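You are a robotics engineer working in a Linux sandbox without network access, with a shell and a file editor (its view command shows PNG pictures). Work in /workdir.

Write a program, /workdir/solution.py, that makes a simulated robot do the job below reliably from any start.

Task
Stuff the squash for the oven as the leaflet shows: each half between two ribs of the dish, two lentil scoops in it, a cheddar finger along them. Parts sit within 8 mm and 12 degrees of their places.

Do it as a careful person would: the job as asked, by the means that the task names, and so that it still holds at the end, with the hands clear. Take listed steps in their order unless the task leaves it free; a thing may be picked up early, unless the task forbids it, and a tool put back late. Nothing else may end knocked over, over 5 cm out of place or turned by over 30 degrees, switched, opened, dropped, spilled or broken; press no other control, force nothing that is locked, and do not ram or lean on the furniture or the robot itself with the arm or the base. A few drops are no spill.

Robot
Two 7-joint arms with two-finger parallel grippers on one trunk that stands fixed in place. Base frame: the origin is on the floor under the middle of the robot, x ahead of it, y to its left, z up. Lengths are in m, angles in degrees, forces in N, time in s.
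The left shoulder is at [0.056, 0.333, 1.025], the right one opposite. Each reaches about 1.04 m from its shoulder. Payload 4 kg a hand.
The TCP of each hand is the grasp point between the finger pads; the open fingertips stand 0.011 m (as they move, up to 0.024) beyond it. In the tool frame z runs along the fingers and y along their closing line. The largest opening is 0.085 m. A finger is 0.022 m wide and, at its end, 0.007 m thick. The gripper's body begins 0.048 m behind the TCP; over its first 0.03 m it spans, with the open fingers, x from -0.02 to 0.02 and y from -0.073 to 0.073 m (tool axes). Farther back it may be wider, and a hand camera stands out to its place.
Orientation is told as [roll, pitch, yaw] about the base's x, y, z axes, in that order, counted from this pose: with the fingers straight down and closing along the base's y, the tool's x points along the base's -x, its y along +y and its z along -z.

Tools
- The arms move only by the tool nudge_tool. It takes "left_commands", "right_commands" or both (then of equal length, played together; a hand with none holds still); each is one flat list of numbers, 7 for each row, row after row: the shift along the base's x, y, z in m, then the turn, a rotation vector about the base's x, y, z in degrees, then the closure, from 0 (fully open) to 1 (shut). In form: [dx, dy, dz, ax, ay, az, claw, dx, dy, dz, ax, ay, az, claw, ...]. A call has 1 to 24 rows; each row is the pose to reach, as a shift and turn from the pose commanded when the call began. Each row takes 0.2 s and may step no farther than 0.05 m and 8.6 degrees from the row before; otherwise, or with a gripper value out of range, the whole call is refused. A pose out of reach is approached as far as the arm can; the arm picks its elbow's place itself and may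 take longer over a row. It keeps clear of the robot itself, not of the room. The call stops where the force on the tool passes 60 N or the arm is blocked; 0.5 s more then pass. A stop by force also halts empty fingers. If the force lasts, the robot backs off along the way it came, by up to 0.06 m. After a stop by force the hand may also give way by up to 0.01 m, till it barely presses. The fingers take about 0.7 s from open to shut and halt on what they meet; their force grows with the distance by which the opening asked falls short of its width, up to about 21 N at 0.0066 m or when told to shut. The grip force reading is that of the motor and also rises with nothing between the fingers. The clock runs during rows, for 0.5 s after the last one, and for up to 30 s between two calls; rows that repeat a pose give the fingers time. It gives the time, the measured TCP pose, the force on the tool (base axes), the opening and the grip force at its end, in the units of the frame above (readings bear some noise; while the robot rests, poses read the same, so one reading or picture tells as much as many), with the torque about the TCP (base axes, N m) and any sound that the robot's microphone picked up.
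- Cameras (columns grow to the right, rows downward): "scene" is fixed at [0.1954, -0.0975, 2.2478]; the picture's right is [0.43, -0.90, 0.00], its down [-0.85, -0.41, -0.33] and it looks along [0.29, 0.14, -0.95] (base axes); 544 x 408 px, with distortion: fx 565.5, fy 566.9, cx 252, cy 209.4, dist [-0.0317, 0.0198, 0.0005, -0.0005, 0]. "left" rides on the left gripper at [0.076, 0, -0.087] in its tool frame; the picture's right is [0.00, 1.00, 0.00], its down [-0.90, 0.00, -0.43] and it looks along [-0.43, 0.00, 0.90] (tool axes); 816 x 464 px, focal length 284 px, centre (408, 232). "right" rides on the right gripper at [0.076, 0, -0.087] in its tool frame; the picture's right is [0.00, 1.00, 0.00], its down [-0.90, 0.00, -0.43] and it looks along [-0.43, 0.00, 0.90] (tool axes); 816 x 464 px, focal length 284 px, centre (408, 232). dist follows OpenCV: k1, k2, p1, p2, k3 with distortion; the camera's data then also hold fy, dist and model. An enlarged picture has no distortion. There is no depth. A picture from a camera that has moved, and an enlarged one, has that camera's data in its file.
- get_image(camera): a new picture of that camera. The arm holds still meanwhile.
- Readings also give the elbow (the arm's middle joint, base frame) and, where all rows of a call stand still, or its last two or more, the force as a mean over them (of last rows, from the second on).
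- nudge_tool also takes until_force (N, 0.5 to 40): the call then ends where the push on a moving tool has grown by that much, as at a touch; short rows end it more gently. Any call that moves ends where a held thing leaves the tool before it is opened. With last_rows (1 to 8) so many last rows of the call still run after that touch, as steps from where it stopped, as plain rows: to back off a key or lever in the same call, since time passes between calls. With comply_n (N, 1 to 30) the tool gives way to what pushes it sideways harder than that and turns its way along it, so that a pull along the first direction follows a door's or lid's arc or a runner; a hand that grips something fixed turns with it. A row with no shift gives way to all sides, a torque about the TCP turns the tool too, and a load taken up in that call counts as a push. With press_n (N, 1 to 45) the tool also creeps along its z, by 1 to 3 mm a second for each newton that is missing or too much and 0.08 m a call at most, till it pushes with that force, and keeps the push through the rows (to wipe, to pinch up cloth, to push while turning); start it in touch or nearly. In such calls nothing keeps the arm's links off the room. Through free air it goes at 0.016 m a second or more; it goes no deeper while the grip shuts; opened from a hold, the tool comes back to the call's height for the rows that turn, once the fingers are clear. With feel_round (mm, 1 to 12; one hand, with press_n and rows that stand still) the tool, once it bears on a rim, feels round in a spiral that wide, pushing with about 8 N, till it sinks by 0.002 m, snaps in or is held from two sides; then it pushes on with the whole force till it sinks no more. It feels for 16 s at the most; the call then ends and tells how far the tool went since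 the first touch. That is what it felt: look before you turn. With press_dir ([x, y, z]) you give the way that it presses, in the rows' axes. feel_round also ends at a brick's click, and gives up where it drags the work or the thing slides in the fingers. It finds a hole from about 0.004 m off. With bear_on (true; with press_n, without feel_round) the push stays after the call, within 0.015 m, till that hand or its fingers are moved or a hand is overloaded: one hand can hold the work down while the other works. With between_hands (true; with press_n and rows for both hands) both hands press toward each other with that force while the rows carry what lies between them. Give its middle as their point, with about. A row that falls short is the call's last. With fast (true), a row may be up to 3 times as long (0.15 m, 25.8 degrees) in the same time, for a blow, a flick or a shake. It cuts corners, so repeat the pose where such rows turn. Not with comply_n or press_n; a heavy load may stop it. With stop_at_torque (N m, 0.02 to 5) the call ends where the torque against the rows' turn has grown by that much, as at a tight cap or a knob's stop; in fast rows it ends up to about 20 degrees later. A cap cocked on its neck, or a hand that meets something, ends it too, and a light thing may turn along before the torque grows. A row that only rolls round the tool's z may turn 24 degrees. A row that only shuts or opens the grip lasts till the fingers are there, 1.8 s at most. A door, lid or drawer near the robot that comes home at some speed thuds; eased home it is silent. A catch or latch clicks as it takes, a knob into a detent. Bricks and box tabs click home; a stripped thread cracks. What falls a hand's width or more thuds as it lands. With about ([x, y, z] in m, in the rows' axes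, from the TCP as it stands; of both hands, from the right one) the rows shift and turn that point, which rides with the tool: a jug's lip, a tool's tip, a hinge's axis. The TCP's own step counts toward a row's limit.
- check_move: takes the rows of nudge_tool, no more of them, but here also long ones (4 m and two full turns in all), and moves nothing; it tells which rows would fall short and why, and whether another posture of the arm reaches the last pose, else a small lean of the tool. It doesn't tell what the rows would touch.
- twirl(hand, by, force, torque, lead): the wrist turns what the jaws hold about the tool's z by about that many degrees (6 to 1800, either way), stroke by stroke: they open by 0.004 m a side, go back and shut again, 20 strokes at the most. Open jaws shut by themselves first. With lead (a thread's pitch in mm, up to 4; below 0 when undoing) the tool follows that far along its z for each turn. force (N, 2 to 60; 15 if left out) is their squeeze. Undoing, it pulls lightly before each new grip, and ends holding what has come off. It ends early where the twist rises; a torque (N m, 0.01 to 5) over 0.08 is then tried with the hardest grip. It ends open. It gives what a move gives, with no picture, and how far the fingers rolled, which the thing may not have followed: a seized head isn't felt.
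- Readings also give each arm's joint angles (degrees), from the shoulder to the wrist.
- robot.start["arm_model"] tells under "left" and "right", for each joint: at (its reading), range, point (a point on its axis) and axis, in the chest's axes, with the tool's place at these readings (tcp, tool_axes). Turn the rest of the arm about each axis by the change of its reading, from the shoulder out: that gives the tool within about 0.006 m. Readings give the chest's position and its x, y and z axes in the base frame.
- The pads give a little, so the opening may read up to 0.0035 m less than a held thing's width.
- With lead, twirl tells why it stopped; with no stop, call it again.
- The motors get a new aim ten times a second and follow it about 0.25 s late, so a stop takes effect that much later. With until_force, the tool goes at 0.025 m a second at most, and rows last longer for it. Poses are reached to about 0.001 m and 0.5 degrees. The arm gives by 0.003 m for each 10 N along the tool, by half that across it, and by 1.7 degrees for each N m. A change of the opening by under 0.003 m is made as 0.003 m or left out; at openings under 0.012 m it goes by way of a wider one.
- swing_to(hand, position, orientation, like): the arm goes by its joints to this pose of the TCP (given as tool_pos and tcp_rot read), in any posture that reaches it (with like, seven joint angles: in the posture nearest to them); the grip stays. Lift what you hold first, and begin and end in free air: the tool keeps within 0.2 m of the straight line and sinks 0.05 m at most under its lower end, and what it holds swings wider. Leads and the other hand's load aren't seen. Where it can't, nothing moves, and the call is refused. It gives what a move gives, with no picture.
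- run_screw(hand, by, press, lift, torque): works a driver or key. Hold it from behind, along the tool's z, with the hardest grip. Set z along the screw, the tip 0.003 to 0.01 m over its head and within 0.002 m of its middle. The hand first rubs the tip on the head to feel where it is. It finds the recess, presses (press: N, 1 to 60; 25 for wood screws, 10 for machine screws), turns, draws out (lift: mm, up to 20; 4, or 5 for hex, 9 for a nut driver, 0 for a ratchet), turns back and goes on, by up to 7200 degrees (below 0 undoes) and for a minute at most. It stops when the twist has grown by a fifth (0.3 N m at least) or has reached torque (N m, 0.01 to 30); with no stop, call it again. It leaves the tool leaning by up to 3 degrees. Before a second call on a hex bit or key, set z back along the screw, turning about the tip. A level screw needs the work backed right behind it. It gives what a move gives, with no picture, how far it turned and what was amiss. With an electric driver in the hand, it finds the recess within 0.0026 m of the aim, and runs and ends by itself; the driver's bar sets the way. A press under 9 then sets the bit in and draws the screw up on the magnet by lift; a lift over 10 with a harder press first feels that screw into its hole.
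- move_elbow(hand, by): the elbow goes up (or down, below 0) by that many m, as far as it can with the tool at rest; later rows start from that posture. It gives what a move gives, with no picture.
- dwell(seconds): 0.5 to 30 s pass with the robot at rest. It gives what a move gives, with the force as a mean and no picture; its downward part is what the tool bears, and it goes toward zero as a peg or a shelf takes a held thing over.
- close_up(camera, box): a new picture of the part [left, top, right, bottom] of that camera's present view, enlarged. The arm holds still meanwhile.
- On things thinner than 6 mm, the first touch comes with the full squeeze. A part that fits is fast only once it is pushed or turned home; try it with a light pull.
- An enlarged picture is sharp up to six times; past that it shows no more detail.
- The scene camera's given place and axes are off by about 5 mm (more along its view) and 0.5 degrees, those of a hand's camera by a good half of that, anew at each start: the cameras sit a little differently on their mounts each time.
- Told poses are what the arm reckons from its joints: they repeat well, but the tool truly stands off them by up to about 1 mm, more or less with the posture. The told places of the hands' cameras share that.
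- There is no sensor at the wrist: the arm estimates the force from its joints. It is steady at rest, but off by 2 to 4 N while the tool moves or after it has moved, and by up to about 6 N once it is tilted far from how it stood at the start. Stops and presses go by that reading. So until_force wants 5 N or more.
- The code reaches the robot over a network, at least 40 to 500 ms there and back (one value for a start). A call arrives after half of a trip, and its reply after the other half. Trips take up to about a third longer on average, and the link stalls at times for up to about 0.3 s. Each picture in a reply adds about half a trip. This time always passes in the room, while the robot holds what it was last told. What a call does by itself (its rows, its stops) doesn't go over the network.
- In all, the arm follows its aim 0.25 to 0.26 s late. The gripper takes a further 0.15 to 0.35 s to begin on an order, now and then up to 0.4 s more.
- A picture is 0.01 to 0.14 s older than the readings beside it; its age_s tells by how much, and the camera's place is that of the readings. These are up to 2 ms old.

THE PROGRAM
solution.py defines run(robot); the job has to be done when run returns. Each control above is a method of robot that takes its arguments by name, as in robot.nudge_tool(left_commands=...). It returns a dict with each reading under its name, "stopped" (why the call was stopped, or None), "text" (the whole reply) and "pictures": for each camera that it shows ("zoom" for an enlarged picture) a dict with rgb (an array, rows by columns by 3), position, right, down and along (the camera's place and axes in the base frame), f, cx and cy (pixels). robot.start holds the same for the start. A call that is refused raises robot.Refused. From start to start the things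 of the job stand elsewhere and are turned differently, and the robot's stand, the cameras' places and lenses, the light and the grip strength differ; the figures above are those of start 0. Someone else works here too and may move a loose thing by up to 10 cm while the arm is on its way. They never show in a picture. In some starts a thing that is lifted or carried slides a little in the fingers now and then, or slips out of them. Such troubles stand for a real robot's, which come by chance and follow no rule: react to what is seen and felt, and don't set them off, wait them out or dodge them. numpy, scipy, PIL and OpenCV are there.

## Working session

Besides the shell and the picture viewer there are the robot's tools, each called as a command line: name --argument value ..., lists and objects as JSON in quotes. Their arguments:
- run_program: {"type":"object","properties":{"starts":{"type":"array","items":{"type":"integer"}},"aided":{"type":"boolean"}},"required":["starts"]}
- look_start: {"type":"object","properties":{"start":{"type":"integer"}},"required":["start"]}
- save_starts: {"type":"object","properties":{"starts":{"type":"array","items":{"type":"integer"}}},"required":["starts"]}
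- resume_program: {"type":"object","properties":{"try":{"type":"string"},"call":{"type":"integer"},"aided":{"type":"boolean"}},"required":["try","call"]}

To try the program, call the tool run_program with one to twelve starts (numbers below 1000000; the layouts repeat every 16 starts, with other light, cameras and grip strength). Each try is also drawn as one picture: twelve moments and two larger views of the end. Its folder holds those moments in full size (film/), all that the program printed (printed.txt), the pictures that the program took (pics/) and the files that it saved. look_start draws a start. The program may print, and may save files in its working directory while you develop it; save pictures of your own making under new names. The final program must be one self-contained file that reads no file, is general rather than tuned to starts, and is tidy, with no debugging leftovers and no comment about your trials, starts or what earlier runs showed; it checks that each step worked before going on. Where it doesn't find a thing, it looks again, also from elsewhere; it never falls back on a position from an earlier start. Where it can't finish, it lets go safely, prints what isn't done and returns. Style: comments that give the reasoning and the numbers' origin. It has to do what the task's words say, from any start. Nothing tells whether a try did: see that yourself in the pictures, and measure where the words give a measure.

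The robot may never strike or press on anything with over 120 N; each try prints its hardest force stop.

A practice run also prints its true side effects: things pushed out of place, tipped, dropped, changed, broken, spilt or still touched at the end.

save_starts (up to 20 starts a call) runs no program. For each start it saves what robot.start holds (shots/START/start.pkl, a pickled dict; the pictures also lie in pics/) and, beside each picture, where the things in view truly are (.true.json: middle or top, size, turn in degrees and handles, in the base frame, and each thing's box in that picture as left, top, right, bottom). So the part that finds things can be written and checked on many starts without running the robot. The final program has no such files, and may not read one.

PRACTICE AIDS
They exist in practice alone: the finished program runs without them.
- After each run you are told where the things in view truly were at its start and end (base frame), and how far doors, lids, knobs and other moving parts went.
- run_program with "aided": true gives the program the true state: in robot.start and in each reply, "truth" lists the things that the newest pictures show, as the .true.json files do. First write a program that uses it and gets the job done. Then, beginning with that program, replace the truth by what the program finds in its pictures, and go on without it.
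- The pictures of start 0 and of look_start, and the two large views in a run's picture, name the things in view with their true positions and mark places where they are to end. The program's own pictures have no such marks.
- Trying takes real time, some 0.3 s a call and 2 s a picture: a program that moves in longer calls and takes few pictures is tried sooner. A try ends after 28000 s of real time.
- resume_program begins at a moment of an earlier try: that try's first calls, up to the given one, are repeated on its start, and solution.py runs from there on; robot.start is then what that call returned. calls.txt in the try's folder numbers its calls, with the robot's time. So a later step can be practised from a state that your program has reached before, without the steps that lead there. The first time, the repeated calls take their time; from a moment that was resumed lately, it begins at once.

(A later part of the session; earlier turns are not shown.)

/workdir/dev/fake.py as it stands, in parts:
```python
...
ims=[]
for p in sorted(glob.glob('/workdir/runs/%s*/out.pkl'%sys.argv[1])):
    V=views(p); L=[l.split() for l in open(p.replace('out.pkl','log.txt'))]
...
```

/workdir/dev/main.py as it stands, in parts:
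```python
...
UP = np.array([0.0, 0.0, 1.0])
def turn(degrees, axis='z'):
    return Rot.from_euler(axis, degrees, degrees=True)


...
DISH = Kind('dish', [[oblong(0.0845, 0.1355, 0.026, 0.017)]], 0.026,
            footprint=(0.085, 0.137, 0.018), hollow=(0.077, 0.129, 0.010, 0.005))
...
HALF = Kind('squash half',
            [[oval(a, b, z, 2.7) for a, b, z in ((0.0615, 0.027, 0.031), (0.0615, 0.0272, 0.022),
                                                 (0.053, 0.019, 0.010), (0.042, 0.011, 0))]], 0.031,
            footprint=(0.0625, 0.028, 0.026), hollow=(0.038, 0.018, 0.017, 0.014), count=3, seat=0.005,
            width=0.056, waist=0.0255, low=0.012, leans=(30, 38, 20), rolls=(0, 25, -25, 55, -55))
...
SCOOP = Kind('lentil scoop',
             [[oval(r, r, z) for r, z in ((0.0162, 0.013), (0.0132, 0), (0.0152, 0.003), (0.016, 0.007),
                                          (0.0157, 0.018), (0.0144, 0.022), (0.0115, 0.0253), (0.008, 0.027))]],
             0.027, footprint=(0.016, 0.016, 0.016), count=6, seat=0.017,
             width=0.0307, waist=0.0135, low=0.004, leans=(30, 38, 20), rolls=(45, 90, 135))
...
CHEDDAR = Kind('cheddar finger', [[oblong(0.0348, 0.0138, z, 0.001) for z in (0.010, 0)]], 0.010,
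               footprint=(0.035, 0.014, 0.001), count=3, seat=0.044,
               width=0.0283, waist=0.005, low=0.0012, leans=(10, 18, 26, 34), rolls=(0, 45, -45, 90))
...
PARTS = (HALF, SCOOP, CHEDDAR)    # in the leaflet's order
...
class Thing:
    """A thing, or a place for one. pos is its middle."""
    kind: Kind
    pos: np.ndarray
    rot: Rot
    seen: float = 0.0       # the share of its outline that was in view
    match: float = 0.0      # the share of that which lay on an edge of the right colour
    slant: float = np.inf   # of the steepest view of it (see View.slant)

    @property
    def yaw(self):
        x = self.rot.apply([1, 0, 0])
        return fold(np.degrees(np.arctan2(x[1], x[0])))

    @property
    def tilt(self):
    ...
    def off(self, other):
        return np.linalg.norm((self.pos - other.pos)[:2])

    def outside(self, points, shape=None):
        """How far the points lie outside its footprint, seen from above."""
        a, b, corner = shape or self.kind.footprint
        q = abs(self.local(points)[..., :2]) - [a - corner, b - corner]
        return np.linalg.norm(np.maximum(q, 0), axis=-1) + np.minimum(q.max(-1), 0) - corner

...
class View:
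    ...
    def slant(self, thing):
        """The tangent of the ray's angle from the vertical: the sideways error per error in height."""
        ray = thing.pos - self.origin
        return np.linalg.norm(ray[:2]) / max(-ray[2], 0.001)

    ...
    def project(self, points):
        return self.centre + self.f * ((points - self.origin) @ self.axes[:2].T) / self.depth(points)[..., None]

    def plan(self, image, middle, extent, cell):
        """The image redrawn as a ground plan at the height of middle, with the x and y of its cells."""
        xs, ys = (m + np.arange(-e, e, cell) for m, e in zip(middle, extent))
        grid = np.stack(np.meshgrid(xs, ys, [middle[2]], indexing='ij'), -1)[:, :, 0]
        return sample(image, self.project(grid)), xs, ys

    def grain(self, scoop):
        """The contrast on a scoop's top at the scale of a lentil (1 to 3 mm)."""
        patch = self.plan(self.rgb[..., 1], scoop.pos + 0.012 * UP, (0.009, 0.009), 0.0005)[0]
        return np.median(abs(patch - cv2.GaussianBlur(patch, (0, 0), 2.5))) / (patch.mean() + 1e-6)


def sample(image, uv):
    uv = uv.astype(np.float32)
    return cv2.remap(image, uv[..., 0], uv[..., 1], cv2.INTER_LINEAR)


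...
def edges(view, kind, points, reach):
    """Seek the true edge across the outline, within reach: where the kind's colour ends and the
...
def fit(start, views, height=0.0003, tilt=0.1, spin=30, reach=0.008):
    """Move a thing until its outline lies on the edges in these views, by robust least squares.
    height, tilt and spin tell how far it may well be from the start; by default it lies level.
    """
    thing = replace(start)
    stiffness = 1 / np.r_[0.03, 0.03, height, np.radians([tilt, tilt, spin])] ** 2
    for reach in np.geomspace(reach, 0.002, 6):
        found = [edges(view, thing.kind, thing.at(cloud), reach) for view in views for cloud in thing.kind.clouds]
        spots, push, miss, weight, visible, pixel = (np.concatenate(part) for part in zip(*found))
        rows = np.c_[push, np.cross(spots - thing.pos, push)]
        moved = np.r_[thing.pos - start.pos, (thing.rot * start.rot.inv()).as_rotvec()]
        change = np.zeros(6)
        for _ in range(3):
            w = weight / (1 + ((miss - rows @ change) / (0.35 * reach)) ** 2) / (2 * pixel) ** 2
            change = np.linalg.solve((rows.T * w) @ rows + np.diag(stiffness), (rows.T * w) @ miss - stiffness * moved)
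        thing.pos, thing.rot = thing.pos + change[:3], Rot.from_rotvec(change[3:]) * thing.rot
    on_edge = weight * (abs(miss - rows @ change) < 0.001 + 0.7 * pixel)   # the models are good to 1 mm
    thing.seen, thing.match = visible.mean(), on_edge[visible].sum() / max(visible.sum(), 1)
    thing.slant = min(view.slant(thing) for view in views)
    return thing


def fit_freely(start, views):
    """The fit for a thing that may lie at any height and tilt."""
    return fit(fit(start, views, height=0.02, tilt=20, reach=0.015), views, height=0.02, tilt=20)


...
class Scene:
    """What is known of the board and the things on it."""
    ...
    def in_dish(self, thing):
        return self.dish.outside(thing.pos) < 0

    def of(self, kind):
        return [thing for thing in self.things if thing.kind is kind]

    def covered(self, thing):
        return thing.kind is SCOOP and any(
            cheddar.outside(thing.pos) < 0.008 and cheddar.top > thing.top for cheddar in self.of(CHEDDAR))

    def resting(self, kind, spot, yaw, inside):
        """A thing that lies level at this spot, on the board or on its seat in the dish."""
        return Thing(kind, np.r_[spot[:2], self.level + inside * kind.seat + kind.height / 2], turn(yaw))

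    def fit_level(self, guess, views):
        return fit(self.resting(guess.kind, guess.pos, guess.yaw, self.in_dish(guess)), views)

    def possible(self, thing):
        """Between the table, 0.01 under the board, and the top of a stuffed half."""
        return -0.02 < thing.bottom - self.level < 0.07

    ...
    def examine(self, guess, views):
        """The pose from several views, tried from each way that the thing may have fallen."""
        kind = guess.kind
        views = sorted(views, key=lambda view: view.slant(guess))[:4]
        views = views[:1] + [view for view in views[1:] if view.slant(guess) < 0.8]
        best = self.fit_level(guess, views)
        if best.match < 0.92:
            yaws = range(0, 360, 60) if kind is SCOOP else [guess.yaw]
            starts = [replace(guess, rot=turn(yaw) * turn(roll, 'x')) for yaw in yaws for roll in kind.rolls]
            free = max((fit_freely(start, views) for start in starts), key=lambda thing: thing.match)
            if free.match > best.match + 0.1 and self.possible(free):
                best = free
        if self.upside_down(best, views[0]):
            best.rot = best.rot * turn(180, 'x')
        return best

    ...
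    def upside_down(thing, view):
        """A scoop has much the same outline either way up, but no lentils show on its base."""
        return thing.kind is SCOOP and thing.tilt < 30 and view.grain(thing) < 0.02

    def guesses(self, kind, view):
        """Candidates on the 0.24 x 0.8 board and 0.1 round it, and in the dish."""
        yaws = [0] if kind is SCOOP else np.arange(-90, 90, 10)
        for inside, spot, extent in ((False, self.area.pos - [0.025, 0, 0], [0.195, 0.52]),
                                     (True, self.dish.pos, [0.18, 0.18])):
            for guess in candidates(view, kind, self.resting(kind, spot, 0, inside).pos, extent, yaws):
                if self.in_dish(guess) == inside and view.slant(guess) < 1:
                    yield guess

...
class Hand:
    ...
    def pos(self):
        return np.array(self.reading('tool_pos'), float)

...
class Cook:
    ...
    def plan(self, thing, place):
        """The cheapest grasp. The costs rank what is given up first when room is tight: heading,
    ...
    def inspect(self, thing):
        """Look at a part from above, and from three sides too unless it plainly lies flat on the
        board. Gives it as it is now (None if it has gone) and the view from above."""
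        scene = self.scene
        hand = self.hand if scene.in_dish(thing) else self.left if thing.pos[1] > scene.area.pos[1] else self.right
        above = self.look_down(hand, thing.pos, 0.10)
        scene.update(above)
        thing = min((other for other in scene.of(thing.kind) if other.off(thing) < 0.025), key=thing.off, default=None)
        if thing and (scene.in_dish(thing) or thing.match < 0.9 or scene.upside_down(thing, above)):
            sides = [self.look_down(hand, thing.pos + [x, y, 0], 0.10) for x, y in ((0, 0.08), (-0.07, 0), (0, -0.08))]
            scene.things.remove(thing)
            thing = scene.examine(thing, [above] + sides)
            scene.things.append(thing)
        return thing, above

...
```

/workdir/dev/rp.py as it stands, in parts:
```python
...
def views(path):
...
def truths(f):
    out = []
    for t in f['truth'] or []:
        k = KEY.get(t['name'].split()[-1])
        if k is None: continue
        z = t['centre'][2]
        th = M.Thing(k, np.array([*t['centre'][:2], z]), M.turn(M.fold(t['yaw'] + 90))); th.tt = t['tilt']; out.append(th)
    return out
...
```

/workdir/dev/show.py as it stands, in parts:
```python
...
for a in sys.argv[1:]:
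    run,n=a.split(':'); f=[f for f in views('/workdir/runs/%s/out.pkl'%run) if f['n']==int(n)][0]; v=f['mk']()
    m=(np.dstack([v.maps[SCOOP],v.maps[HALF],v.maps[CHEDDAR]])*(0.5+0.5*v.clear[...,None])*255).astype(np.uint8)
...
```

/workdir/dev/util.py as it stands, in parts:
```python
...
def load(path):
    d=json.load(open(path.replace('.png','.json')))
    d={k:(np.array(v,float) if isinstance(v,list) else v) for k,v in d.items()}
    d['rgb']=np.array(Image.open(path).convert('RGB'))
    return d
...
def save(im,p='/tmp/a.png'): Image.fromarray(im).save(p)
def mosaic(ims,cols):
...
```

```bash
            # The hollow is too narrow for the fingers, so a scoop is let go just over the rim.
            obstacles = [thing for thing in scene.things if thing.off(place) < 0.12] + [scene.dish]
            while pos[2] < height and (pos[2] < floor or scene.room(pos + rot.apply(fingers), obstacles) < 0.001):
                pos = pos + 0.0005 * UP
            if np.linalg.norm(pos - hand.pos) > 0.0012 and hand.lower(pos, rot) > 0.012:
                return False
            if hand.pos[2] > pos[2] + 0.002:   # it touched down early: take the push off it again
                floor = hand.pos[2] + 0.002
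        return True

    def lay_aside(self, grasp, held):
        """Put a held part down on a free spot of the board, turned as near to upright as the hand
        can; from there it falls level. The board's middle line is 0.022 before that of the dish."""
        scene, hand = self.scene, grasp.hand
        rot = attitude(0, grasp.end_lean)
        part = rot.apply(held.points)
        shape = np.r_[part, rot.apply(gripper_points(min(grasp.width + LET_GO, FULL_OPENING)))]
        shape = shape[shape[:, 2] < shape[:, 2].min() + 0.05]
        spots = [scene.area.at([x - 0.022, side * y, 0]) - part.mean(0)
                 for x in (0, -0.04, 0.03) for side in (1, -1) for y in np.arange(0.19, 0.35, 0.015)]
        spots = [np.r_[spot[:2], scene.level + 0.002 - shape[:, 2].min()] for spot in spots]

        def merit(pos):
            room = min(thing.outside(pos + shape).min() for thing in scene.things + [scene.dish])
            return hand.reaches(pos, rot), min(room, 0.025) - 0.03 * np.linalg.norm(pos - hand.pos)

        pos = max(spots, key=merit)
        over = np.r_[pos[:2], hand.pos[2]]
        if hand.move((over, attitude(0, grasp.lean)), (over, rot), step=0.025) or hand.holds():
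            hand.lower(pos, rot)
        hand.grip(grasp.width + LET_GO)

    def transfer(self, thing, place):
        """Move one part, and tell whether it was then seen to sit in its place."""
        scene, kind = self.scene, thing.kind
        picked = self.pick(thing, place)
        if picked is None:
            return False
        grasp, part = picked
        hand = grasp.hand
        held = Thing(kind, hand.rot.inv().apply(part.pos - hand.pos), hand.rot.inv() * part.rot)
        # Carried low, so that it doesn't fall far: 0.011 over the tallest thing.
        tallest = max(other.top for other in scene.things + [scene.dish])
        height = hand.pos[2] + max(tallest + 0.011 - part.bottom, 0.02)
        if not (hand.rise(height, step=0.012) and hand.holds() and grasp.direct and self.deliver(grasp, held, place)):
            if hand.holds():
                hand.rise(height, step=0.012)
                self.lay_aside(grasp, held)
            return False
        hand.grip(grasp.width + LET_GO)
        place = min(scene.places(kind), key=place.off)
        scene.things.append(replace(place))
        view = self.look_down(hand, min(scene.places(HALF), key=place.off).pos, 0.10)
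        scene.locate_dish(view)
        scene.update(view)
        return scene.occupant(min(scene.places(kind), key=place.off)) is not None

    def work(self):
        """Survey, then move parts until a step of the leaflet is through or something is amiss."""
        self.prepare()
        idle = 0
        for _ in range(ROUNDS):
            if not self.survey(again=idle > 0) or self.scene.stage() is None:
                return
            kind = self.scene.stage()
            job = self.next_job(kind)
            idle = 0 if job else idle + 1
            if idle > 1:
                return
            while job and self.transfer(*job) and self.scene.stage() is kind:
                job = self.next_job(kind)


def run(robot):
    cook = Cook(robot)
    cook.work()
    for hand in (cook.hand, cook.left, cook.right):
        hand.rest()
    scene = cook.scene
    if scene.dish is None:
        print('Nothing is done: the dish was not found.')
        return
    undone = [f'{len(scene.open_places(kind))} x {kind.name}' for kind in PARTS if scene.open_places(kind)]
    print('Not in place: ' + ', '.join(undone) if undone else 'All three halves are stuffed.')
'''
open('/workdir/dev/main.py','w').write(s)
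E
cat > dev/log.py <<'E'


# ---------------------------------------------------------------- development only
import pickle, time, traceback
_LOG = {'out': [], 'lines': [], 'n': 0, 't': 0}
def _fmt(w):
    if isinstance(w, Thing):
        s = '<%s %.1f %.1f %.1f y%.1f t%.0f m%.2f s%.2f' % (w.kind.name.split()[-1][:5], *(w.pos * 1000), w.yaw, w.tilt, w.match, w.seen)
        T = [t for t in _LOG.get('truth') or [] if w.kind.name.split()[-1] in t['name'] and 'plate' not in t['name']]
        if T:
            t = min(T, key=lambda t: np.linalg.norm(np.array(t['centre'][:2]) - w.pos[:2]))
            d = 1000 * (w.pos - t['centre'])
            s += ' err %.1f %.1f %.1f' % tuple(d) + ('' if w.kind is SCOOP else ' %.1f' % fold(w.yaw - t['yaw'] - 90)) + (' TILT%d' % t['tilt'] if t['tilt'] > 2 else '')
        return s + '>'
    if isinstance(w, Grasp): return '[%s h%.0f l%.0f>%.0f w%.1f o%.0f %s off%s]' % (w.hand.side, w.heading, w.lean, w.end_lean, w.width * 1000, w.opening * 1000, 'direct' if w.direct else 'ASIDE', _fmt(w.offset))
    if isinstance(w, np.ndarray): return str(np.round(w * (1000 if abs(w).max() < 2 else 1), 1).tolist())
    if isinstance(w, (tuple, list)): return ' '.join(_fmt(x) for x in w if not isinstance(x, View))
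    return ('%.4g' % w) if isinstance(w, float) else str(w)
def note(*words):
    _LOG['lines'].append('%d %.0fs ' % (_LOG['n'], _LOG['t']) + ' '.join(_fmt(w) for w in words))
def _wrap(cls, name, after):
    f = getattr(cls, name)
    def g(s, *a, **k):
        r = f(s, *a, **k); after(s, r, *a, **k); return r
    setattr(cls, name, g)
_wrap(Hand, 'play', lambda s, r, poses, **k: r or note('stopped', s.side, str(s.reply['stopped'])[:60], s.reading('wrist_force'), poses[-1][0] - s.pos, np.array(s.reading('joint angles'))))
_wrap(Hand, 'take_hold', lambda s, r, w: note('grip' if r else 'NOGRIP', w, s.opening, s.reading('finger_gap'), s.reading('finger_force')))
_wrap(Hand, 'calibrate', lambda s, r: note('calibrate', s.side, r, s.mount - CAMERA, s.white.round()))
_wrap(Cook, 'survey', lambda s, r, again: note('survey', again, s.scene.dish, *s.scene.things))
_wrap(Cook, 'inspect', lambda s, r, t: note('inspect', r[0]))
_wrap(Cook, 'plan', lambda s, r, t, p: note('plan' if r else 'NOPLAN', r))
_wrap(Cook, 'pick', lambda s, r, t, p: note('picked', r[1]) if r else note('NOPICK'))
_wrap(Cook, 'deliver', lambda s, r, g, h, p: r or note('NODELIVER'))
_wrap(Cook, 'lay_aside', lambda s, r, g, h: note('LAID', g.hand.pos))
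_wrap(Cook, 'transfer', lambda s, r, t, p: note('done' if r else 'TROUBLE', *[x for x in s.scene.things if r and x.off(p) < 0.03]))
_wrap(Scene, 'examine', lambda s, r, g, v: (r.tilt > 3 or r.match < 0.7) and note('examined', r))
class _Log:
    def __init__(s, robot):
        s.r = robot; s.start = robot.start; s.Refused = robot.Refused
        _LOG['out'].append(dict({k: v for k, v in robot.start.items() if k != 'pictures'}, call='start', args={}))
    def __getattr__(s, k):
        f = getattr(s.r, k)
        def g(**kw):
            r = f(**kw); q = dict(r); q['call'] = k; q['args'] = kw; _LOG['out'].append(q)
            _LOG['n'] += 1; _LOG['t'] = r.get('time', _LOG['t'])
            if r.get('pictures'): _LOG['truth'] = r.get('truth')
            if k == 'swing_to': note('SWING')
            return {a: b for a, b in r.items() if a != 'truth'}
        return g
_run = run
def run(robot):
    try: _run(_Log(robot))
    except Exception:
        note(traceback.format_exc()); print(traceback.format_exc()[-600:])
    finally:
        pickle.dump(_LOG['out'], open('out.pkl', 'wb')); open('log.txt', 'w').write('\n'.join(_LOG['lines']) + '\n')
        T = {}
        for r in _LOG['out'][-12:]:
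            for t in r.get('truth') or []: T[tuple(t['centre'])] = t['tilt'] if t['name'].split()[-1] in ('half', 'scoop', 'finger') else 0
        print('calls', _LOG['n'], 'troubles', sum('TROUBLE' in l for l in _LOG['lines']), 'drops', _LOG.get('drops', 0), 'max tilt', max(T.values(), default=None))
E
python3 - <<'E'
s=open('/workdir/dev/rp.py').read()
s=s.replace("z = sum(t['foot_top_z']) / 2 - k.height / 2","z = t['centre'][2]").replace("for rings in thing.kind.bodies:","for cloud in thing.kind.clouds:").replace("np.concatenate(rings)","cloud")
open('/workdir/dev/rp.py','w').write(s)
E
python3 -c "
import sys; sys.path.insert(0,'dev'); import main; print(len(open('dev/main.py').readlines()))"; df -h /workdir | tail -1; du -sh runs
```

```text
990
/dev/vda        252G  8.1G   74G  10% /
6.7G	runs
```

```bash
cd /workdir; cat > dev/ex.py <<'E'
"""examine() on the slot views of recorded surveys"""
import sys,glob,time; sys.path.insert(0,'/workdir/dev')
from rp import *
rng=np.random.default_rng(0); R=[]; G=[]
for p in [q for a in sys.argv[1:] for q in sorted(glob.glob('/workdir/runs/%s*/out.pkl'%a))]:
    V=views(p); seen=set()
    for l in open(p.replace('out.pkl','log.txt')):
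        l=l.split()
        if len(l)<3 or l[2]!='survey': continue
        F=[f for f in V if f['n']<=int(l[0])][-3:]
        if any(abs(f['pos'][2]-0.86)>0.01 for f in F): continue
        T=truths(F[1]); sc=Scene(); sc.dish=sc.area=next(t for t in T if t.kind is DISH); sc.things=[t for t in T if t.kind is not DISH]; vs=None
        for t in sc.things:
            key=(t.kind.name,*np.round(t.pos,3),t.tt)
            if sc.dish.outside(t.pos)>0.02 or sc.covered(t) or key in seen: continue
            seen.add(key); vs=vs or [f['mk']() for f in F]
            g=sc.resting(t.kind,t.pos+rng.normal(0,0.002,3),t.yaw+rng.normal(0,3),sc.in_dish(t))
            t0=time.time(); e=sc.examine(g,vs); dt=time.time()-t0
            v3=sorted(vs,key=lambda v:v.slant(g)); v3=v3[:1]+[v for v in v3[1:] if v.slant(g)<0.8]; lv=sc.fit_level(g,v3)
            R.append((p.split('/')[-2],int(l[0]),t.kind.name,t.tt,e.tilt,e.match,lv.match,1000*(e.pos-t.pos),dt,v3[0].grain(e) if t.kind is SCOOP else 0,t.pos[2]))
pickle.dump(R,open('/tmp/ex.pkl','wb'))
for k in PARTS:
    A=[r for r in R if r[2]==k.name]; flat=[r for r in A if r[3]<3]
    if flat: print(k.name,len(flat),'flat: level match',np.percentile([r[6] for r in flat],[0,5,50]).round(2),'false tilt',sum(r[4]>8 for r in flat),'grain',np.percentile([r[9] for r in flat],[0,5,50,100]).round(3),'max dt %.1f'%max(r[8] for r in A))
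    for r in A:
        if r[3]>=3 or r[4]>5 or abs(r[7]).max()>3: print('  ',r[0],r[1],'true',r[3],'est %.0f m%.2f lv%.2f'%r[4:7],r[7].round(1),'g%.3f z%.3f'%r[9:11])
E
timeout 570 python3 dev/ex.py 019
```

```text
squash half 40 flat: level match [0.26 0.53 0.99] false tilt 0 grain [0. 0. 0. 0.] max dt 0.2
   019_start42 55 true 4 est 5 m1.00 lv0.51 [ 1.   0.6 -0. ] g0.000 z0.786
   019_start44 43 true 12 est 0 m0.85 lv0.85 [ 1.1 -1.6 -2. ] g0.000 z0.783
   019_start44 107 true 17 est 15 m0.97 lv0.76 [ 0.4  0.  -1.1] g0.000 z0.784
   019_start44 142 true 5 est 0 m0.98 lv0.98 [ 0.2 -1.  -1.5] g0.000 z0.782
   019_start46 479 true 6 est 0 m0.98 lv0.98 [ 0.4 -1.9 -0.9] g0.000 z0.782
   019_start46 500 true 6 est 0 m0.97 lv0.97 [ 0.4 -0.9 -0.9] g0.000 z0.782
   019_start47 39 true 25 est 23 m0.87 lv0.62 [ 0.4  1.2 -2.7] g0.000 z0.786
   019_start47 69 true 13 est 11 m0.95 lv0.80 [ 0.6 -0.3  0. ] g0.000 z0.783
   019_start47 106 true 25 est 24 m0.84 lv0.69 [ 0.7  1.4 -1.8] g0.000 z0.785
   019_start47 132 true 23 est 19 m0.85 lv0.69 [ 1.   0.  -1.8] g0.000 z0.785
   019_start47 159 true 22 est 15 m0.99 lv0.75 [ 1.  -0.5 -2.1] g0.000 z0.785
   019_start47 185 true 23 est 21 m0.80 lv0.68 [ 0.9  1.  -2.5] g0.000 z0.785
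   019_start47 227 true 12 est 9 m0.98 lv0.59 [-0.4 -0.1  0.4] g0.000 z0.787
   019_start47 227 true 12 est 11 m1.00 lv0.89 [ 0.2  1.4 -0.6] g0.000 z0.783
   019_start47 227 true 15 est 14 m0.98 lv0.71 [ 0.   1.6 -1.2] g0.000 z0.784
   019_start47 270 true 11 est 9 m0.97 lv0.53 [ 1.1 -1.6  0.5] g0.000 z0.787
   019_start47 270 true 12 est 0 m0.98 lv0.98 [ 1.5 -2.5 -2.3] g0.000 z0.783
   019_start47 304 true 3 est 0 m0.97 lv0.97 [ 1.8 -1.3  0. ] g0.000 z0.781
   019_start47 412 true 12 est 0 m0.97 lv0.97 [ 1.5 -2.4 -2.3] g0.000 z0.783
   019_start47 443 true 13 est 0 m0.91 lv0.91 [ 2.4 -2.8 -3.3] g0.000 z0.784
lentil scoop 33 flat: level match [0.71 0.72 0.8 ] false tilt 0 grain [0.049 0.059 0.067 0.083] max dt 0.6
   019_start41 114 true 86 est 70 m0.94 lv0.57 [ 0.8 -3.2 -1.6] g0.060 z0.800
   019_start41 185 true 180 est 166 m0.89 lv0.77 [ 0.8 -2.   0.4] g0.036 z0.790
   019_start41 185 true 88 est 86 m0.88 lv0.74 [ 0.9 -0.8  1.3] g0.071 z0.792
   019_start41 240 true 100 est 98 m0.82 lv0.58 [ 1.3 -0.2 -1.1] g0.059 z0.793
   019_start42 122 true 88 est 61 m0.80 lv0.39 [ 1.6 -2.4  2.5] g0.071 z0.780
   019_start42 277 true 35 est 40 m0.99 lv0.72 [ 0.1 -0.6  0.1] g0.053 z0.798
   019_start43 172 true 47 est 47 m0.92 lv0.51 [ 0.7  0.6 -0.5] g0.055 z0.802
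   019_start43 206 true 88 est 82 m0.83 lv0.73 [2.8 0.4 0.3] g0.055 z0.792
   019_start43 233 true 88 est 88 m0.93 lv0.73 [0.1 0.4 0.5] g0.075 z0.792
   019_start43 259 true 88 est 80 m0.88 lv0.73 [2.4 0.5 0.7] g0.057 z0.792
   019_start43 285 true 88 est 89 m0.94 lv0.68 [-0.5 -0.2  0.7] g0.073 z0.792
   019_start43 311 true 88 est 91 m0.85 lv0.67 [ 0.6  1.2 -0. ] g0.060 z0.792
   019_start43 361 true 90 est 0 m0.34 lv0.34 [ 4.2  1.1 -1.3] g0.059 z0.792
   019_start43 361 true 90 est 0 m0.59 lv0.59 [ 1.4  0.8 -1.2] g0.060 z0.792
   019_start43 361 true 57 est 118 m0.77 lv0.26 [ 3.4  0.9 -1.8] g0.059 z0.806
   019_start43 389 true 89 est 0 m0.37 lv0.37 [ 2.4 -0.4 -1.3] g0.072 z0.792
   019_start43 389 true 91 est 94 m0.70 lv0.58 [ 0.4 -0.7  0.6] g0.076 z0.792
   019_start43 389 true 58 est 120 m0.76 lv0.27 [ 2.1  0.1 -2.2] g0.067 z0.806
   019_start43 410 true 88 est 0 m0.74 lv0.74 [ 1.3 -2.7 -1.4] g0.052 z0.775
   019_start43 466 true 88 est 75 m0.83 lv0.67 [ 2.8 -0.3 -0.6] g0.059 z0.792
   019_start44 218 true 100 est 93 m0.87 lv0.62 [ 0.3 -0.2 -0.4] g0.072 z0.793
   019_start44 274 true 88 est 89 m0.90 lv0.68 [ 0.2 -0.9  0.4] g0.054 z0.792
   019_start44 312 true 88 est 97 m0.84 lv0.74 [ 0.6 -0.3 -0.5] g0.067 z0.792
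   019_start44 391 true 88 est 88 m0.79 lv0.60 [0.3 0.5 0.6] g0.062 z0.792
   019_start44 391 true 88 est 0 m0.79 lv0.79 [ 0.8 -0.9 -1.3] g0.067 z0.792
   019_start45 145 true 97 est 85 m0.77 lv0.55 [ 1.   0.5 -0.9] g0.066 z0.783
   019_start45 165 true 96 est 83 m0.73 lv0.48 [ 1.3  2.3 -1.9] g0.061 z0.783
   019_start45 289 true 88 est 0 m0.77 lv0.77 [ 0.8 -0.1 -1.4] g0.067 z0.792
   019_start46 119 true 89 est 86 m0.97 lv0.87 [ 0.4 -0.1 -0.7] g0.055 z0.792
   019_start46 206 true 88 est 86 m0.98 lv0.85 [ 0.2 -0.1 -1.1] g0.052 z0.792
   019_start46 479 true 6 est 0 m0.78 lv0.78 [ 1.9 -0.3 -1.4] g0.058 z0.792
   019_start46 479 true 132 est 113 m0.94 lv0.68 [ 1.6 -0.8  0.3] g0.041 z0.795
   019_start46 527 true 130 est 111 m0.90 lv0.71 [ 1.5 -0.7  1.2] g0.042 z0.793
   019_start46 573 true 130 est 112 m0.90 lv0.76 [ 1.8 -1.5  0.2] g0.042 z0.793
   019_start47 412 true 126 est 110 m0.91 lv0.72 [ 1.   0.4 -2.9] g0.055 z0.794
   019_start47 412 true 109 est 147 m0.84 lv0.52 [ 3.4 -3.8 -5.1] g0.077 z0.785
   019_start47 443 true 85 est 84 m0.93 lv0.72 [ 0.1 -0.4  0.7] g0.065 z0.795
cheddar finger 8 flat: level match [0.48 0.62 0.94] false tilt 0 grain [0. 0. 0. 0.] max dt 0.1
   019_start41 262 true 0 est 5 m0.93 lv0.48 [-0.   0.5 -0.7] g0.000 z0.801
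   019_start41 332 true 5 est 0 m0.90 lv0.90 [-0.1  0.4 -1.6] g0.000 z0.811
   019_start44 413 true 90 est 87 m0.87 lv0.19 [ 0.2 -1.3 -1.1] g0.000 z0.779
   019_start44 460 true 6 est 0 m0.85 lv0.85 [ 1.  -0.6 -1.9] g0.000 z0.812
   019_start44 460 true 6 est 0 m0.98 lv0.98 [ 0.9 -0.5 -2.6] g0.000 z0.812
   019_start45 369 true 44 est 44 m0.99 lv0.41 [-0.1  0.7 -0.7] g0.000 z0.794
   019_start45 435 true 44 est 44 m0.99 lv0.31 [ 0.4  0.4 -0.3] g0.000 z0.794
   019_start46 311 true 42 est 43 m0.94 lv0.38 [ 0.7 -1.3 -0.3] g0.000 z0.794
   019_start46 479 true 93 est 74 m1.00 lv0.33 [ 1.1  5.  -4.3] g0.000 z0.779
   019_start46 500 true 92 est 59 m0.71 lv0.18 [ 1.7  8.7 -4.4] g0.000 z0.779
   019_start46 527 true 90 est 99 m0.24 lv0.05 [-15.4  -5.5   0.7] g0.000 z0.779
```

```bash
cd /workdir; cat > /tmp/t6.py <<'E'
import sys,glob; sys.path.insert(0,'/workdir/dev')
from rp import *
ims=[];ms=[]
for p,n0 in (('019_start44',391),('019_start45',289)):
    F=[f for f in views('/workdir/runs/%s/out.pkl'%p) if f['n']<=n0][-3:]
    for f in F[1:]:
        v=f['mk'](); T=[t for t in truths(f) if t.kind is SCOOP and t.pos[2]>0.785 and v.slant(t)<0.6]
        h=min([t for t in truths(f) if t.kind is HALF and any(s.off(t)<0.03 and s.tt>50 for s in T)] or [t for t in truths(f) if t.kind is HALF],key=v.slant)
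        S=4; im=cv2.resize(f['pic']['rgb'],None,fx=S,fy=S,interpolation=cv2.INTER_CUBIC); m=cv2.resize((np.dstack([v.maps[SCOOP],v.maps[HALF],v.maps[CHEDDAR]])*255).astype(np.uint8),None,fx=S,fy=S)
        im=(255*(im/255.)**0.6).astype(np.uint8)
        for t in T:
            e=fit(replace(t,pos=np.r_[t.pos[:2],0.7915]),[v]); spots,push,miss,w,vis,px=edges(v,SCOOP,e.points,0.002)
            for s,mi,wi in zip(v.project(spots),miss,w):
                cv2.circle(im,tuple(int(x) for x in (s+0.5)*S),2,(0,255,0) if wi>0.5 and abs(mi)<0.0014 else (0,0,255) if wi>0.5 else (255,255,255),-1)
        c=((v.project(h.pos[None]+[0,0,0.012])[0])*S).astype(int)
        ims.append(im[c[1]-300:c[1]+300,c[0]-190:c[0]+190]); ms.append(m[c[1]-300:c[1]+300,c[0]-190:c[0]+190])
save(mosaic(ims+ms,4))
E
python3 /tmp/t6.py
```

```text
(no output)
```

View /tmp/a.png

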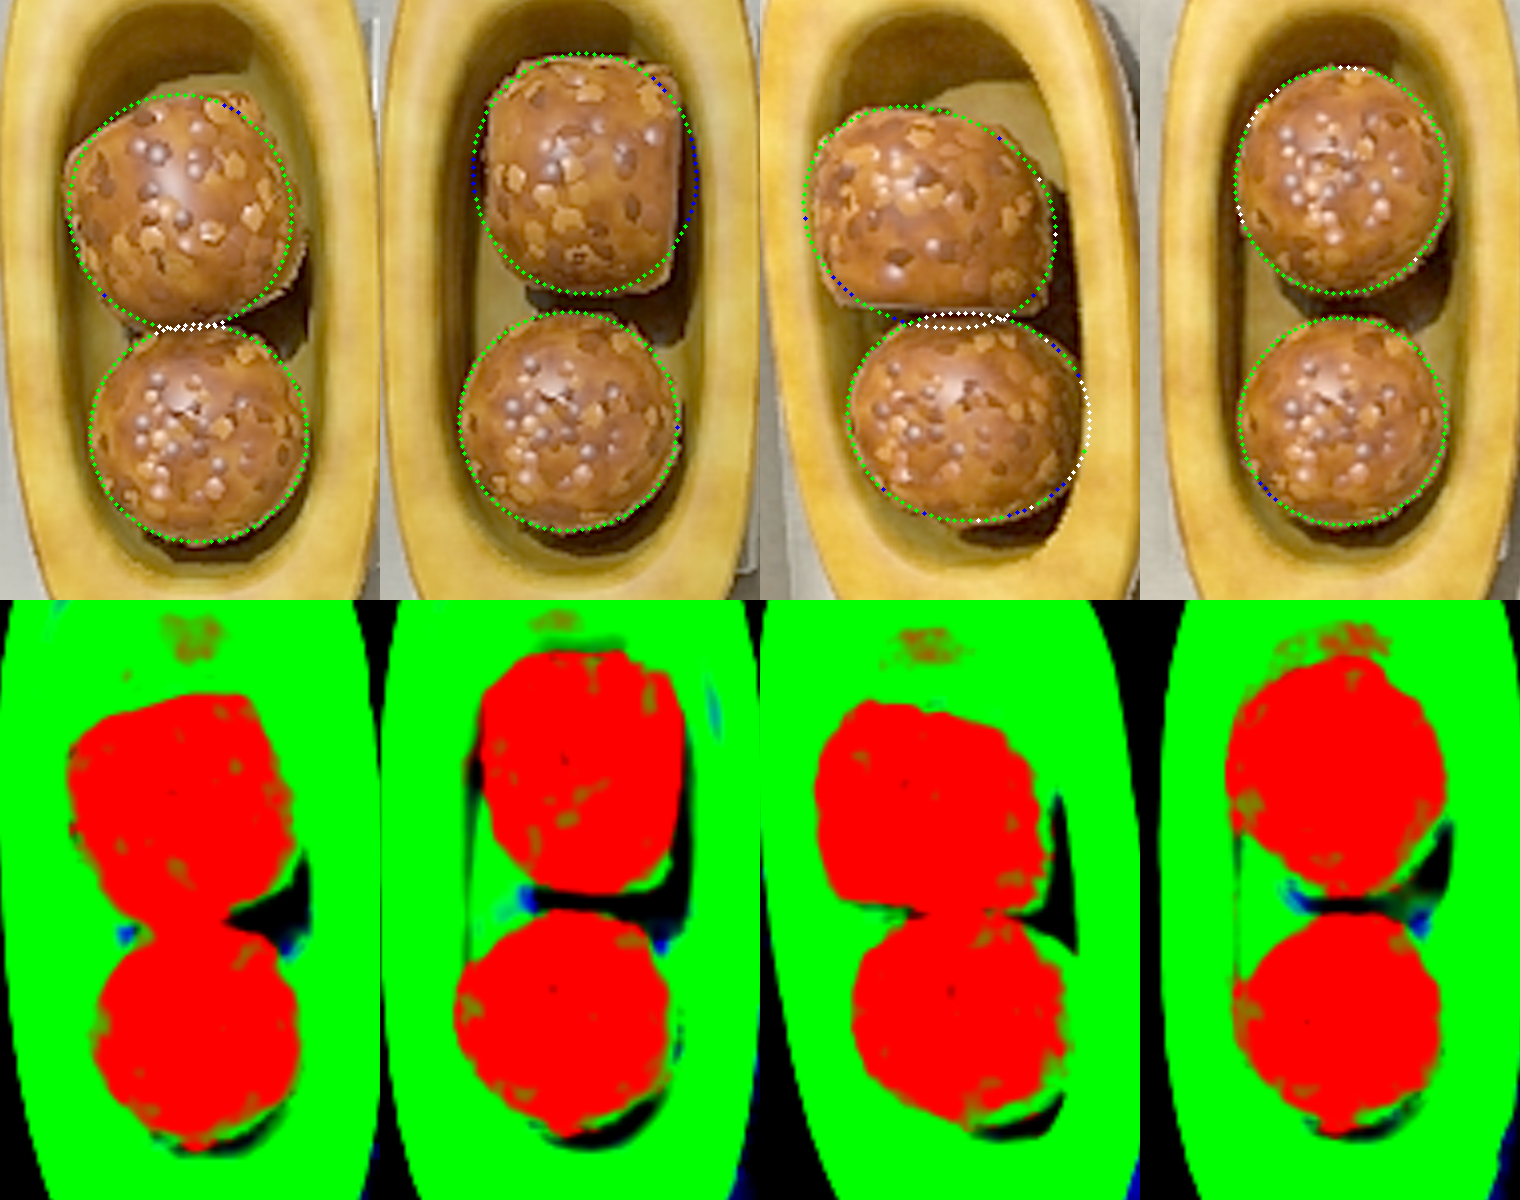

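```bash
cd /workdir; cat > /tmp/t7.py <<'E'
import sys,glob,time; sys.path.insert(0,'/workdir/dev')
from rp import *
rng=np.random.default_rng(0); R=[]
def sc_(t,vs):
    f=[edges(v,t.kind,t.points,0.003) for v in vs]; spots,push,miss,w,vis,px=(np.concatenate(p) for p in zip(*f))
    return [ (w*np.exp(-0.5*(miss/s)**2))[vis].mean() for s in (0.0005,0.0008)]+[np.sqrt((w*np.minimum(miss**2,0.0025**2)).sum()/w.sum())*1000]
for p in sorted(glob.glob('/workdir/runs/%s*/out.pkl'%sys.argv[1])):
    V=views(p); seen=set()
    for l in open(p.replace('out.pkl','log.txt')):
        l=l.split()
        if len(l)<3 or l[2]!='survey': continue
        F=[f for f in V if f['n']<=int(l[0])][-3:]
        if any(abs(f['pos'][2]-0.86)>0.01 for f in F): continue
        T=truths(F[1]); sc=Scene(); sc.dish=sc.area=next(t for t in T if t.kind is DISH); sc.things=[t for t in T if t.kind is not DISH]; vs=None
        for t in sc.of(SCOOP):
            key=(t.kind.name,*np.round(t.pos,3),t.tt)
            if not 0.785<t.pos[2]<0.796 or sc.covered(t) or key in seen: continue
            seen.add(key); vs=vs or [f['mk']() for f in F]
            g=sc.resting(t.kind,t.pos+rng.normal(0,0.001,3),0,True); g.pos[2]+=0.0007
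            v3=sorted(vs,key=lambda v:v.slant(g)); v3=v3[:1]+[v for v in v3[1:] if v.slant(g)<0.8]
            row=[p.split('/')[-2],int(l[0]),t.tt]
            for use in (v3[:1],v3):
                lv=fit(g,use,height=0.001); fr=[fit(fit(replace(g,rot=turn(y)*turn(r,'x')),use,height=0.002,tilt=20),use,height=0.002,tilt=20,reach=0.004) for y in range(0,360,45) for r in (90,135)]+[fit(replace(g,rot=turn(180,'x')),use,height=0.001)]
                fr=[x for x in fr if x.tilt>45]; S=[sc_(x,use) for x in fr]; b=int(np.argmax([s[1] for s in S]))
                row+=[sc_(lv,use),S[b],fr[b].tilt]
            R.append(row)
pickle.dump(R,open('/tmp/sc_%s.pkl'%sys.argv[1],'wb'))
E
(timeout 560 python3 /tmp/t7.py 018 & timeout 560 python3 /tmp/t7.py 019; wait); cat > /tmp/t8.py <<'E'
import pickle,numpy as np
R=pickle.load(open('/tmp/sc_018.pkl','rb'))+pickle.load(open('/tmp/sc_019.pkl','rb'))
for name,o in (('direct',3),('multi',6)):
  for j,m in enumerate(('g0.5','g0.8','rms')):
    up=np.array([r[o+1][j]/r[o][j] for r in R if r[2]<10]); sd=np.array([r[o+1][j]/r[o][j] for r in R if 45<r[2]<170]); dn=[round(r[o+1][j]/r[o][j],2) for r in R if r[2]>170]
    print(name,m,len(up),'up',np.percentile(up,[0,5,50,95,100]).round(2),len(sd),'side',np.percentile(sd,[0,5,15,50,95,100]).round(2),dn)
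print([(r[2],round(r[8])) for r in R if r[2]>45])
E
python3 /tmp/t8.py
```

```text
direct g0.5 105 up [0.84 0.98 1.04 1.13 1.23] 25 side [0.94 1.15 1.24 1.6  2.1  2.48] [np.float64(1.01)]
direct g0.8 105 up [0.93 0.98 1.02 1.07 1.11] 25 side [1.07 1.13 1.19 1.32 1.57 1.75] [np.float64(1.01)]
direct rms 105 up [0.73 0.81 0.97 1.14 1.26] 25 side [0.37 0.43 0.49 0.61 0.76 0.79] [np.float64(0.99)]
multi g0.5 105 up [0.99 1.01 1.06 1.13 1.22] 25 side [1.16 1.27 1.39 1.6  2.02 2.17] [np.float64(1.01)]
multi g0.8 105 up [1.   1.01 1.04 1.08 1.14] 25 side [1.13 1.24 1.27 1.37 1.55 1.63] [np.float64(1.01)]
multi rms 105 up [0.75 0.85 0.96 1.04 1.11] 25 side [0.53 0.56 0.59 0.67 0.89 0.93] [np.float64(0.99)]
[(180, 176), (88, 91), (100, 100), (88, 87), (88, 87), (88, 88), (88, 89), (88, 91), (90, 92), (90, 101), (89, 86), (91, 97), (88, 92), (100, 93), (88, 88), (88, 97), (88, 87), (88, 93), (88, 81), (89, 86), (88, 86), (132, 111), (130, 111), (130, 112), (126, 121), (85, 85)]
```

```bash
cd /workdir; cat > /tmp/t9.py <<'E'
import sys,glob,time; sys.path.insert(0,'/workdir/dev')
from rp import *
P=[]
for p in sorted(glob.glob('/workdir/runs/01[489]*/out.pkl')):
    k=0
    for f in views(p):
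        if abs(f['pos'][2]-0.86)>0.01 or f['force']>0.8: continue
        T=truths(f); ch=[t for t in T if t.kind is CHEDDAR]
        S=[t for t in T if t.kind is SCOOP and (t.tt<3 or t.tt>170) and np.linalg.norm((t.pos-f['pos'])[:2]-[0.045,0])<0.04 and all(c.off(t)>0.06 for c in ch)]
        if not S or (k>5 and all(t.tt<3 for t in S)): continue
        k+=1; v=f['mk']()
        for t in S: P.append((p.split('/')[-2],t.tt,t.pos[2],v.plan(v.rgb,t.pos+0.012*UP,(0.012,0.012),0.0005)[0]))
pickle.dump(P,open('/tmp/patch.pkl','wb')); print(len(P),sum(p[1]>170 for p in P))
E
timeout 570 python3 /tmp/t9.py; cat > /tmp/t10.py <<'E'
import pickle,numpy as np,cv2
P=pickle.load(open('/tmp/patch.pkl','rb'))
def feat(p,ch,s,q):
    x=p[...,ch] if ch<3 else p[...,1]/p[...,0]
    d=abs(x-cv2.GaussianBlur(x,(0,0),s))[6:-6,6:-6]; return np.percentile(d,q)/x.mean()
for ch in (0,1,2,3):
  for s in (1,1.5,2.5):
    for q in (50,80,92):
        up=np.array([feat(p[3],ch,s,q) for p in P if p[1]<3]); dn=np.array([feat(p[3],ch,s,q) for p in P if p[1]>170])
        print(ch,s,q,np.percentile(up,[0,5,50,100]).round(4),dn.min().round(4),dn.max().round(4),'margin %.2f'%(up.min()/dn.max()))
E
python3 /tmp/t10.py | sort -k1,1 | awk '{print $NF, $0}' | sort -rn | head -12 | cut -d' ' -f2-
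```

```text
204 8
2 2.5 80 [0.1569 0.2057 0.2604 0.4114] 0.0675 0.0777 margin 2.02
2 1.5 80 [0.0776 0.1105 0.1474 0.264 ] 0.0333 0.0408 margin 1.90
2 1 92 [0.0612 0.0881 0.1316 0.276 ] 0.0285 0.0331 margin 1.85
2 1 80 [0.0405 0.0579 0.0817 0.1588] 0.018 0.0219 margin 1.85
2 1.5 92 [0.1131 0.1667 0.2362 0.4651] 0.0544 0.065 margin 1.74
2 2.5 50 [0.064  0.1014 0.1313 0.2026] 0.0356 0.0394 margin 1.62
1 1 92 [0.0354 0.04   0.0587 0.1184] 0.0215 0.0236 margin 1.50
1 1.5 92 [0.068  0.0738 0.1047 0.1871] 0.0426 0.0465 margin 1.46
2 2.5 92 [0.2164 0.3111 0.4105 0.6984] 0.1333 0.1522 margin 1.42
0 1 92 [0.0188 0.0214 0.0311 0.0569] 0.0122 0.0134 margin 1.40
0 1.5 92 [0.0357 0.0401 0.0554 0.1028] 0.0242 0.0264 margin 1.35
1 1 80 [0.0227 0.0264 0.0383 0.0689] 0.0156 0.0169 margin 1.34
```

```bash
cd /workdir; python3 - <<'E'
s=open('dev/main.py').read()
def rep(a,b):
    global s
    assert s.count(a)==1,a
    s=s.replace(a,b)
rep('''    slant: float = np.inf   # of the steepest''','''    snug: float = 0.0       # a finer measure of the same, to choose between two poses
    slant: float = np.inf   # of the steepest''')
rep('''    on_edge = weight * (abs(miss - rows @ change) < 0.001 + 0.7 * pixel)   # the models are good to 1 mm
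    thing.seen, thing.match = visible.mean(), on_edge[visible].sum() / max(visible.sum(), 1)
''','''    miss, weight = abs(miss - rows @ change), weight * visible / max(visible.sum(), 1)
    thing.seen = visible.mean()
    thing.match = weight @ (miss < 0.001 + 0.7 * pixel)   # the models are good to about 1 mm
    thing.snug = weight @ np.exp(-0.5 * (miss / 0.0008) ** 2)
''')
old=s[s.index("    def grain(self, scoop):"):s.index("def sample(")]
rep(old,'''    def smooth(self, scoop):
        """Whether a scoop shows its base. Glinting lentils make the blue of its dome vary by 0.2
        or so at their own scale (1 to 3 mm), the bare base by a third of that."""
        patch = self.plan(self.rgb[..., 2], scoop.pos + 0.012 * UP, (0.012, 0.012), 0.0005)[0]
        grain = abs(patch - cv2.GaussianBlur(patch, (0, 0), 2.5))[6:-6, 6:-6]
        return np.percentile(grain, 80) < 0.115 * patch.mean()


''')
old=s[s.index("            free = max((fit_freely(start, views)"):s.index("    def guesses(")]
rep(old,'''            free = max((fit_freely(start, views) for start in starts), key=lambda thing: thing.snug)
            if free.snug > 1.2 * best.snug and self.possible(free):   # freedom alone gains up to a tenth
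                best = free
        # A scoop that stands on an end has much the same outline either way up.
        if kind is SCOOP and abs(best.tilt - 90) > 55 and (best.tilt > 90) != views[0].smooth(best):
            best.rot = best.rot * turn(180, 'x')
        return best

''')
rep("thing.match < 0.9 or scene.upside_down(thing, above)):","thing.match < 0.95 or thing.kind is SCOOP and above.smooth(thing)):")
rep("yaws = range(0, 360, 60)","yaws = range(0, 360, 45)")
open('dev/main.py','w').write(s)
s=open('dev/ex.py').read().replace("v3[0].grain(e) if t.kind is SCOOP else 0","e.snug/lv.snug").replace("if r[3]>=3 or r[4]>5 or abs(r[7]).max()>3:","if abs(r[3]-r[4])>12 or (r[3]>10)!=(r[4]>9) or abs(r[7]).max()>3:")
open('dev/ex.py','w').write(s)
E
(timeout 570 python3 dev/ex.py 019 > /tmp/e1 & timeout 570 python3 dev/ex.py 018 > /tmp/e2; wait); cat /tmp/e1 /tmp/e2; cat dev/main.py dev/log.py dev/stress.py > solution.py
```

```text
squash half 40 flat: level match [0.26 0.53 0.99] false tilt 0 grain [1.    1.    1.    3.943] max dt 0.1
   019_start47 106 true 25 est 0 m0.69 lv0.69 [ 0.5 -2.8 -4.1] g1.000 z0.785
   019_start47 270 true 12 est 0 m0.98 lv0.98 [ 1.5 -2.5 -2.3] g1.000 z0.783
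   019_start47 412 true 12 est 0 m0.97 lv0.97 [ 1.5 -2.4 -2.3] g1.000 z0.783
lentil scoop 33 flat: level match [0.71 0.72 0.8 ] false tilt 0 grain [1. 1. 1. 1.] max dt 0.9
   019_start41 114 true 86 est 70 m0.93 lv0.57 [ 0.7 -3.1 -1.6] g1.767 z0.800
   019_start41 185 true 180 est 174 m0.89 lv0.77 [ 0.7 -0.8  4.2] g1.205 z0.790
   019_start42 122 true 88 est 60 m0.80 lv0.39 [ 1.6 -2.5  2.4] g2.318 z0.780
   019_start42 277 true 35 est 137 m0.99 lv0.72 [ 0.4 -3.1 -2.6] g1.601 z0.798
   019_start43 361 true 90 est 81 m0.42 lv0.34 [ 4.6  1.2 -0.2] g1.363 z0.792
   019_start43 361 true 90 est 0 m0.59 lv0.59 [ 1.4  0.8 -1.2] g1.000 z0.792
   019_start43 361 true 57 est 118 m0.77 lv0.26 [ 3.5  0.8 -1.8] g3.014 z0.806
   019_start43 389 true 58 est 120 m0.75 lv0.27 [ 2.2  0.1 -2.2] g2.928 z0.806
   019_start43 410 true 88 est 64 m0.76 lv0.74 [ 0.7 -2.1  1.1] g1.265 z0.775
   019_start45 145 true 97 est 84 m0.76 lv0.55 [ 1.   0.6 -0.9] g1.768 z0.783
   019_start45 165 true 96 est 83 m0.73 lv0.48 [ 1.3  2.3 -1.9] g1.925 z0.783
   019_start45 289 true 88 est 0 m0.77 lv0.77 [ 0.8 -0.1 -1.4] g1.000 z0.792
   019_start46 479 true 132 est 113 m0.94 lv0.68 [ 1.5 -0.8  0.1] g1.542 z0.795
   019_start46 527 true 130 est 111 m0.89 lv0.71 [ 1.5 -0.7  1.3] g1.303 z0.793
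   019_start46 573 true 130 est 0 m0.76 lv0.76 [ 1.9 -0.7 -2.3] g1.000 z0.793
   019_start47 412 true 109 est 25 m0.83 lv0.52 [ 3.1 -4.  -5.7] g1.789 z0.785
cheddar finger 8 flat: level match [0.48 0.62 0.94] false tilt 0 grain [1.    1.    1.    2.181] max dt 0.1
   019_start46 500 true 92 est 59 m0.71 lv0.18 [ 1.7  8.7 -4.4] g3.870 z0.779
   019_start46 527 true 90 est 99 m0.24 lv0.05 [-15.4  -5.5   0.7] g5.217 z0.779
squash half 36 flat: level match [0.97 0.98 1.  ] false tilt 0 grain [1. 1. 1. 1.] max dt 0.0
lentil scoop 72 flat: level match [0.69 0.75 0.81] false tilt 0 grain [1. 1. 1. 1.] max dt 0.7
cheddar finger 37 flat: level match [0.78 0.84 0.94] false tilt 0 grain [1. 1. 1. 1.] max dt 0.1
```

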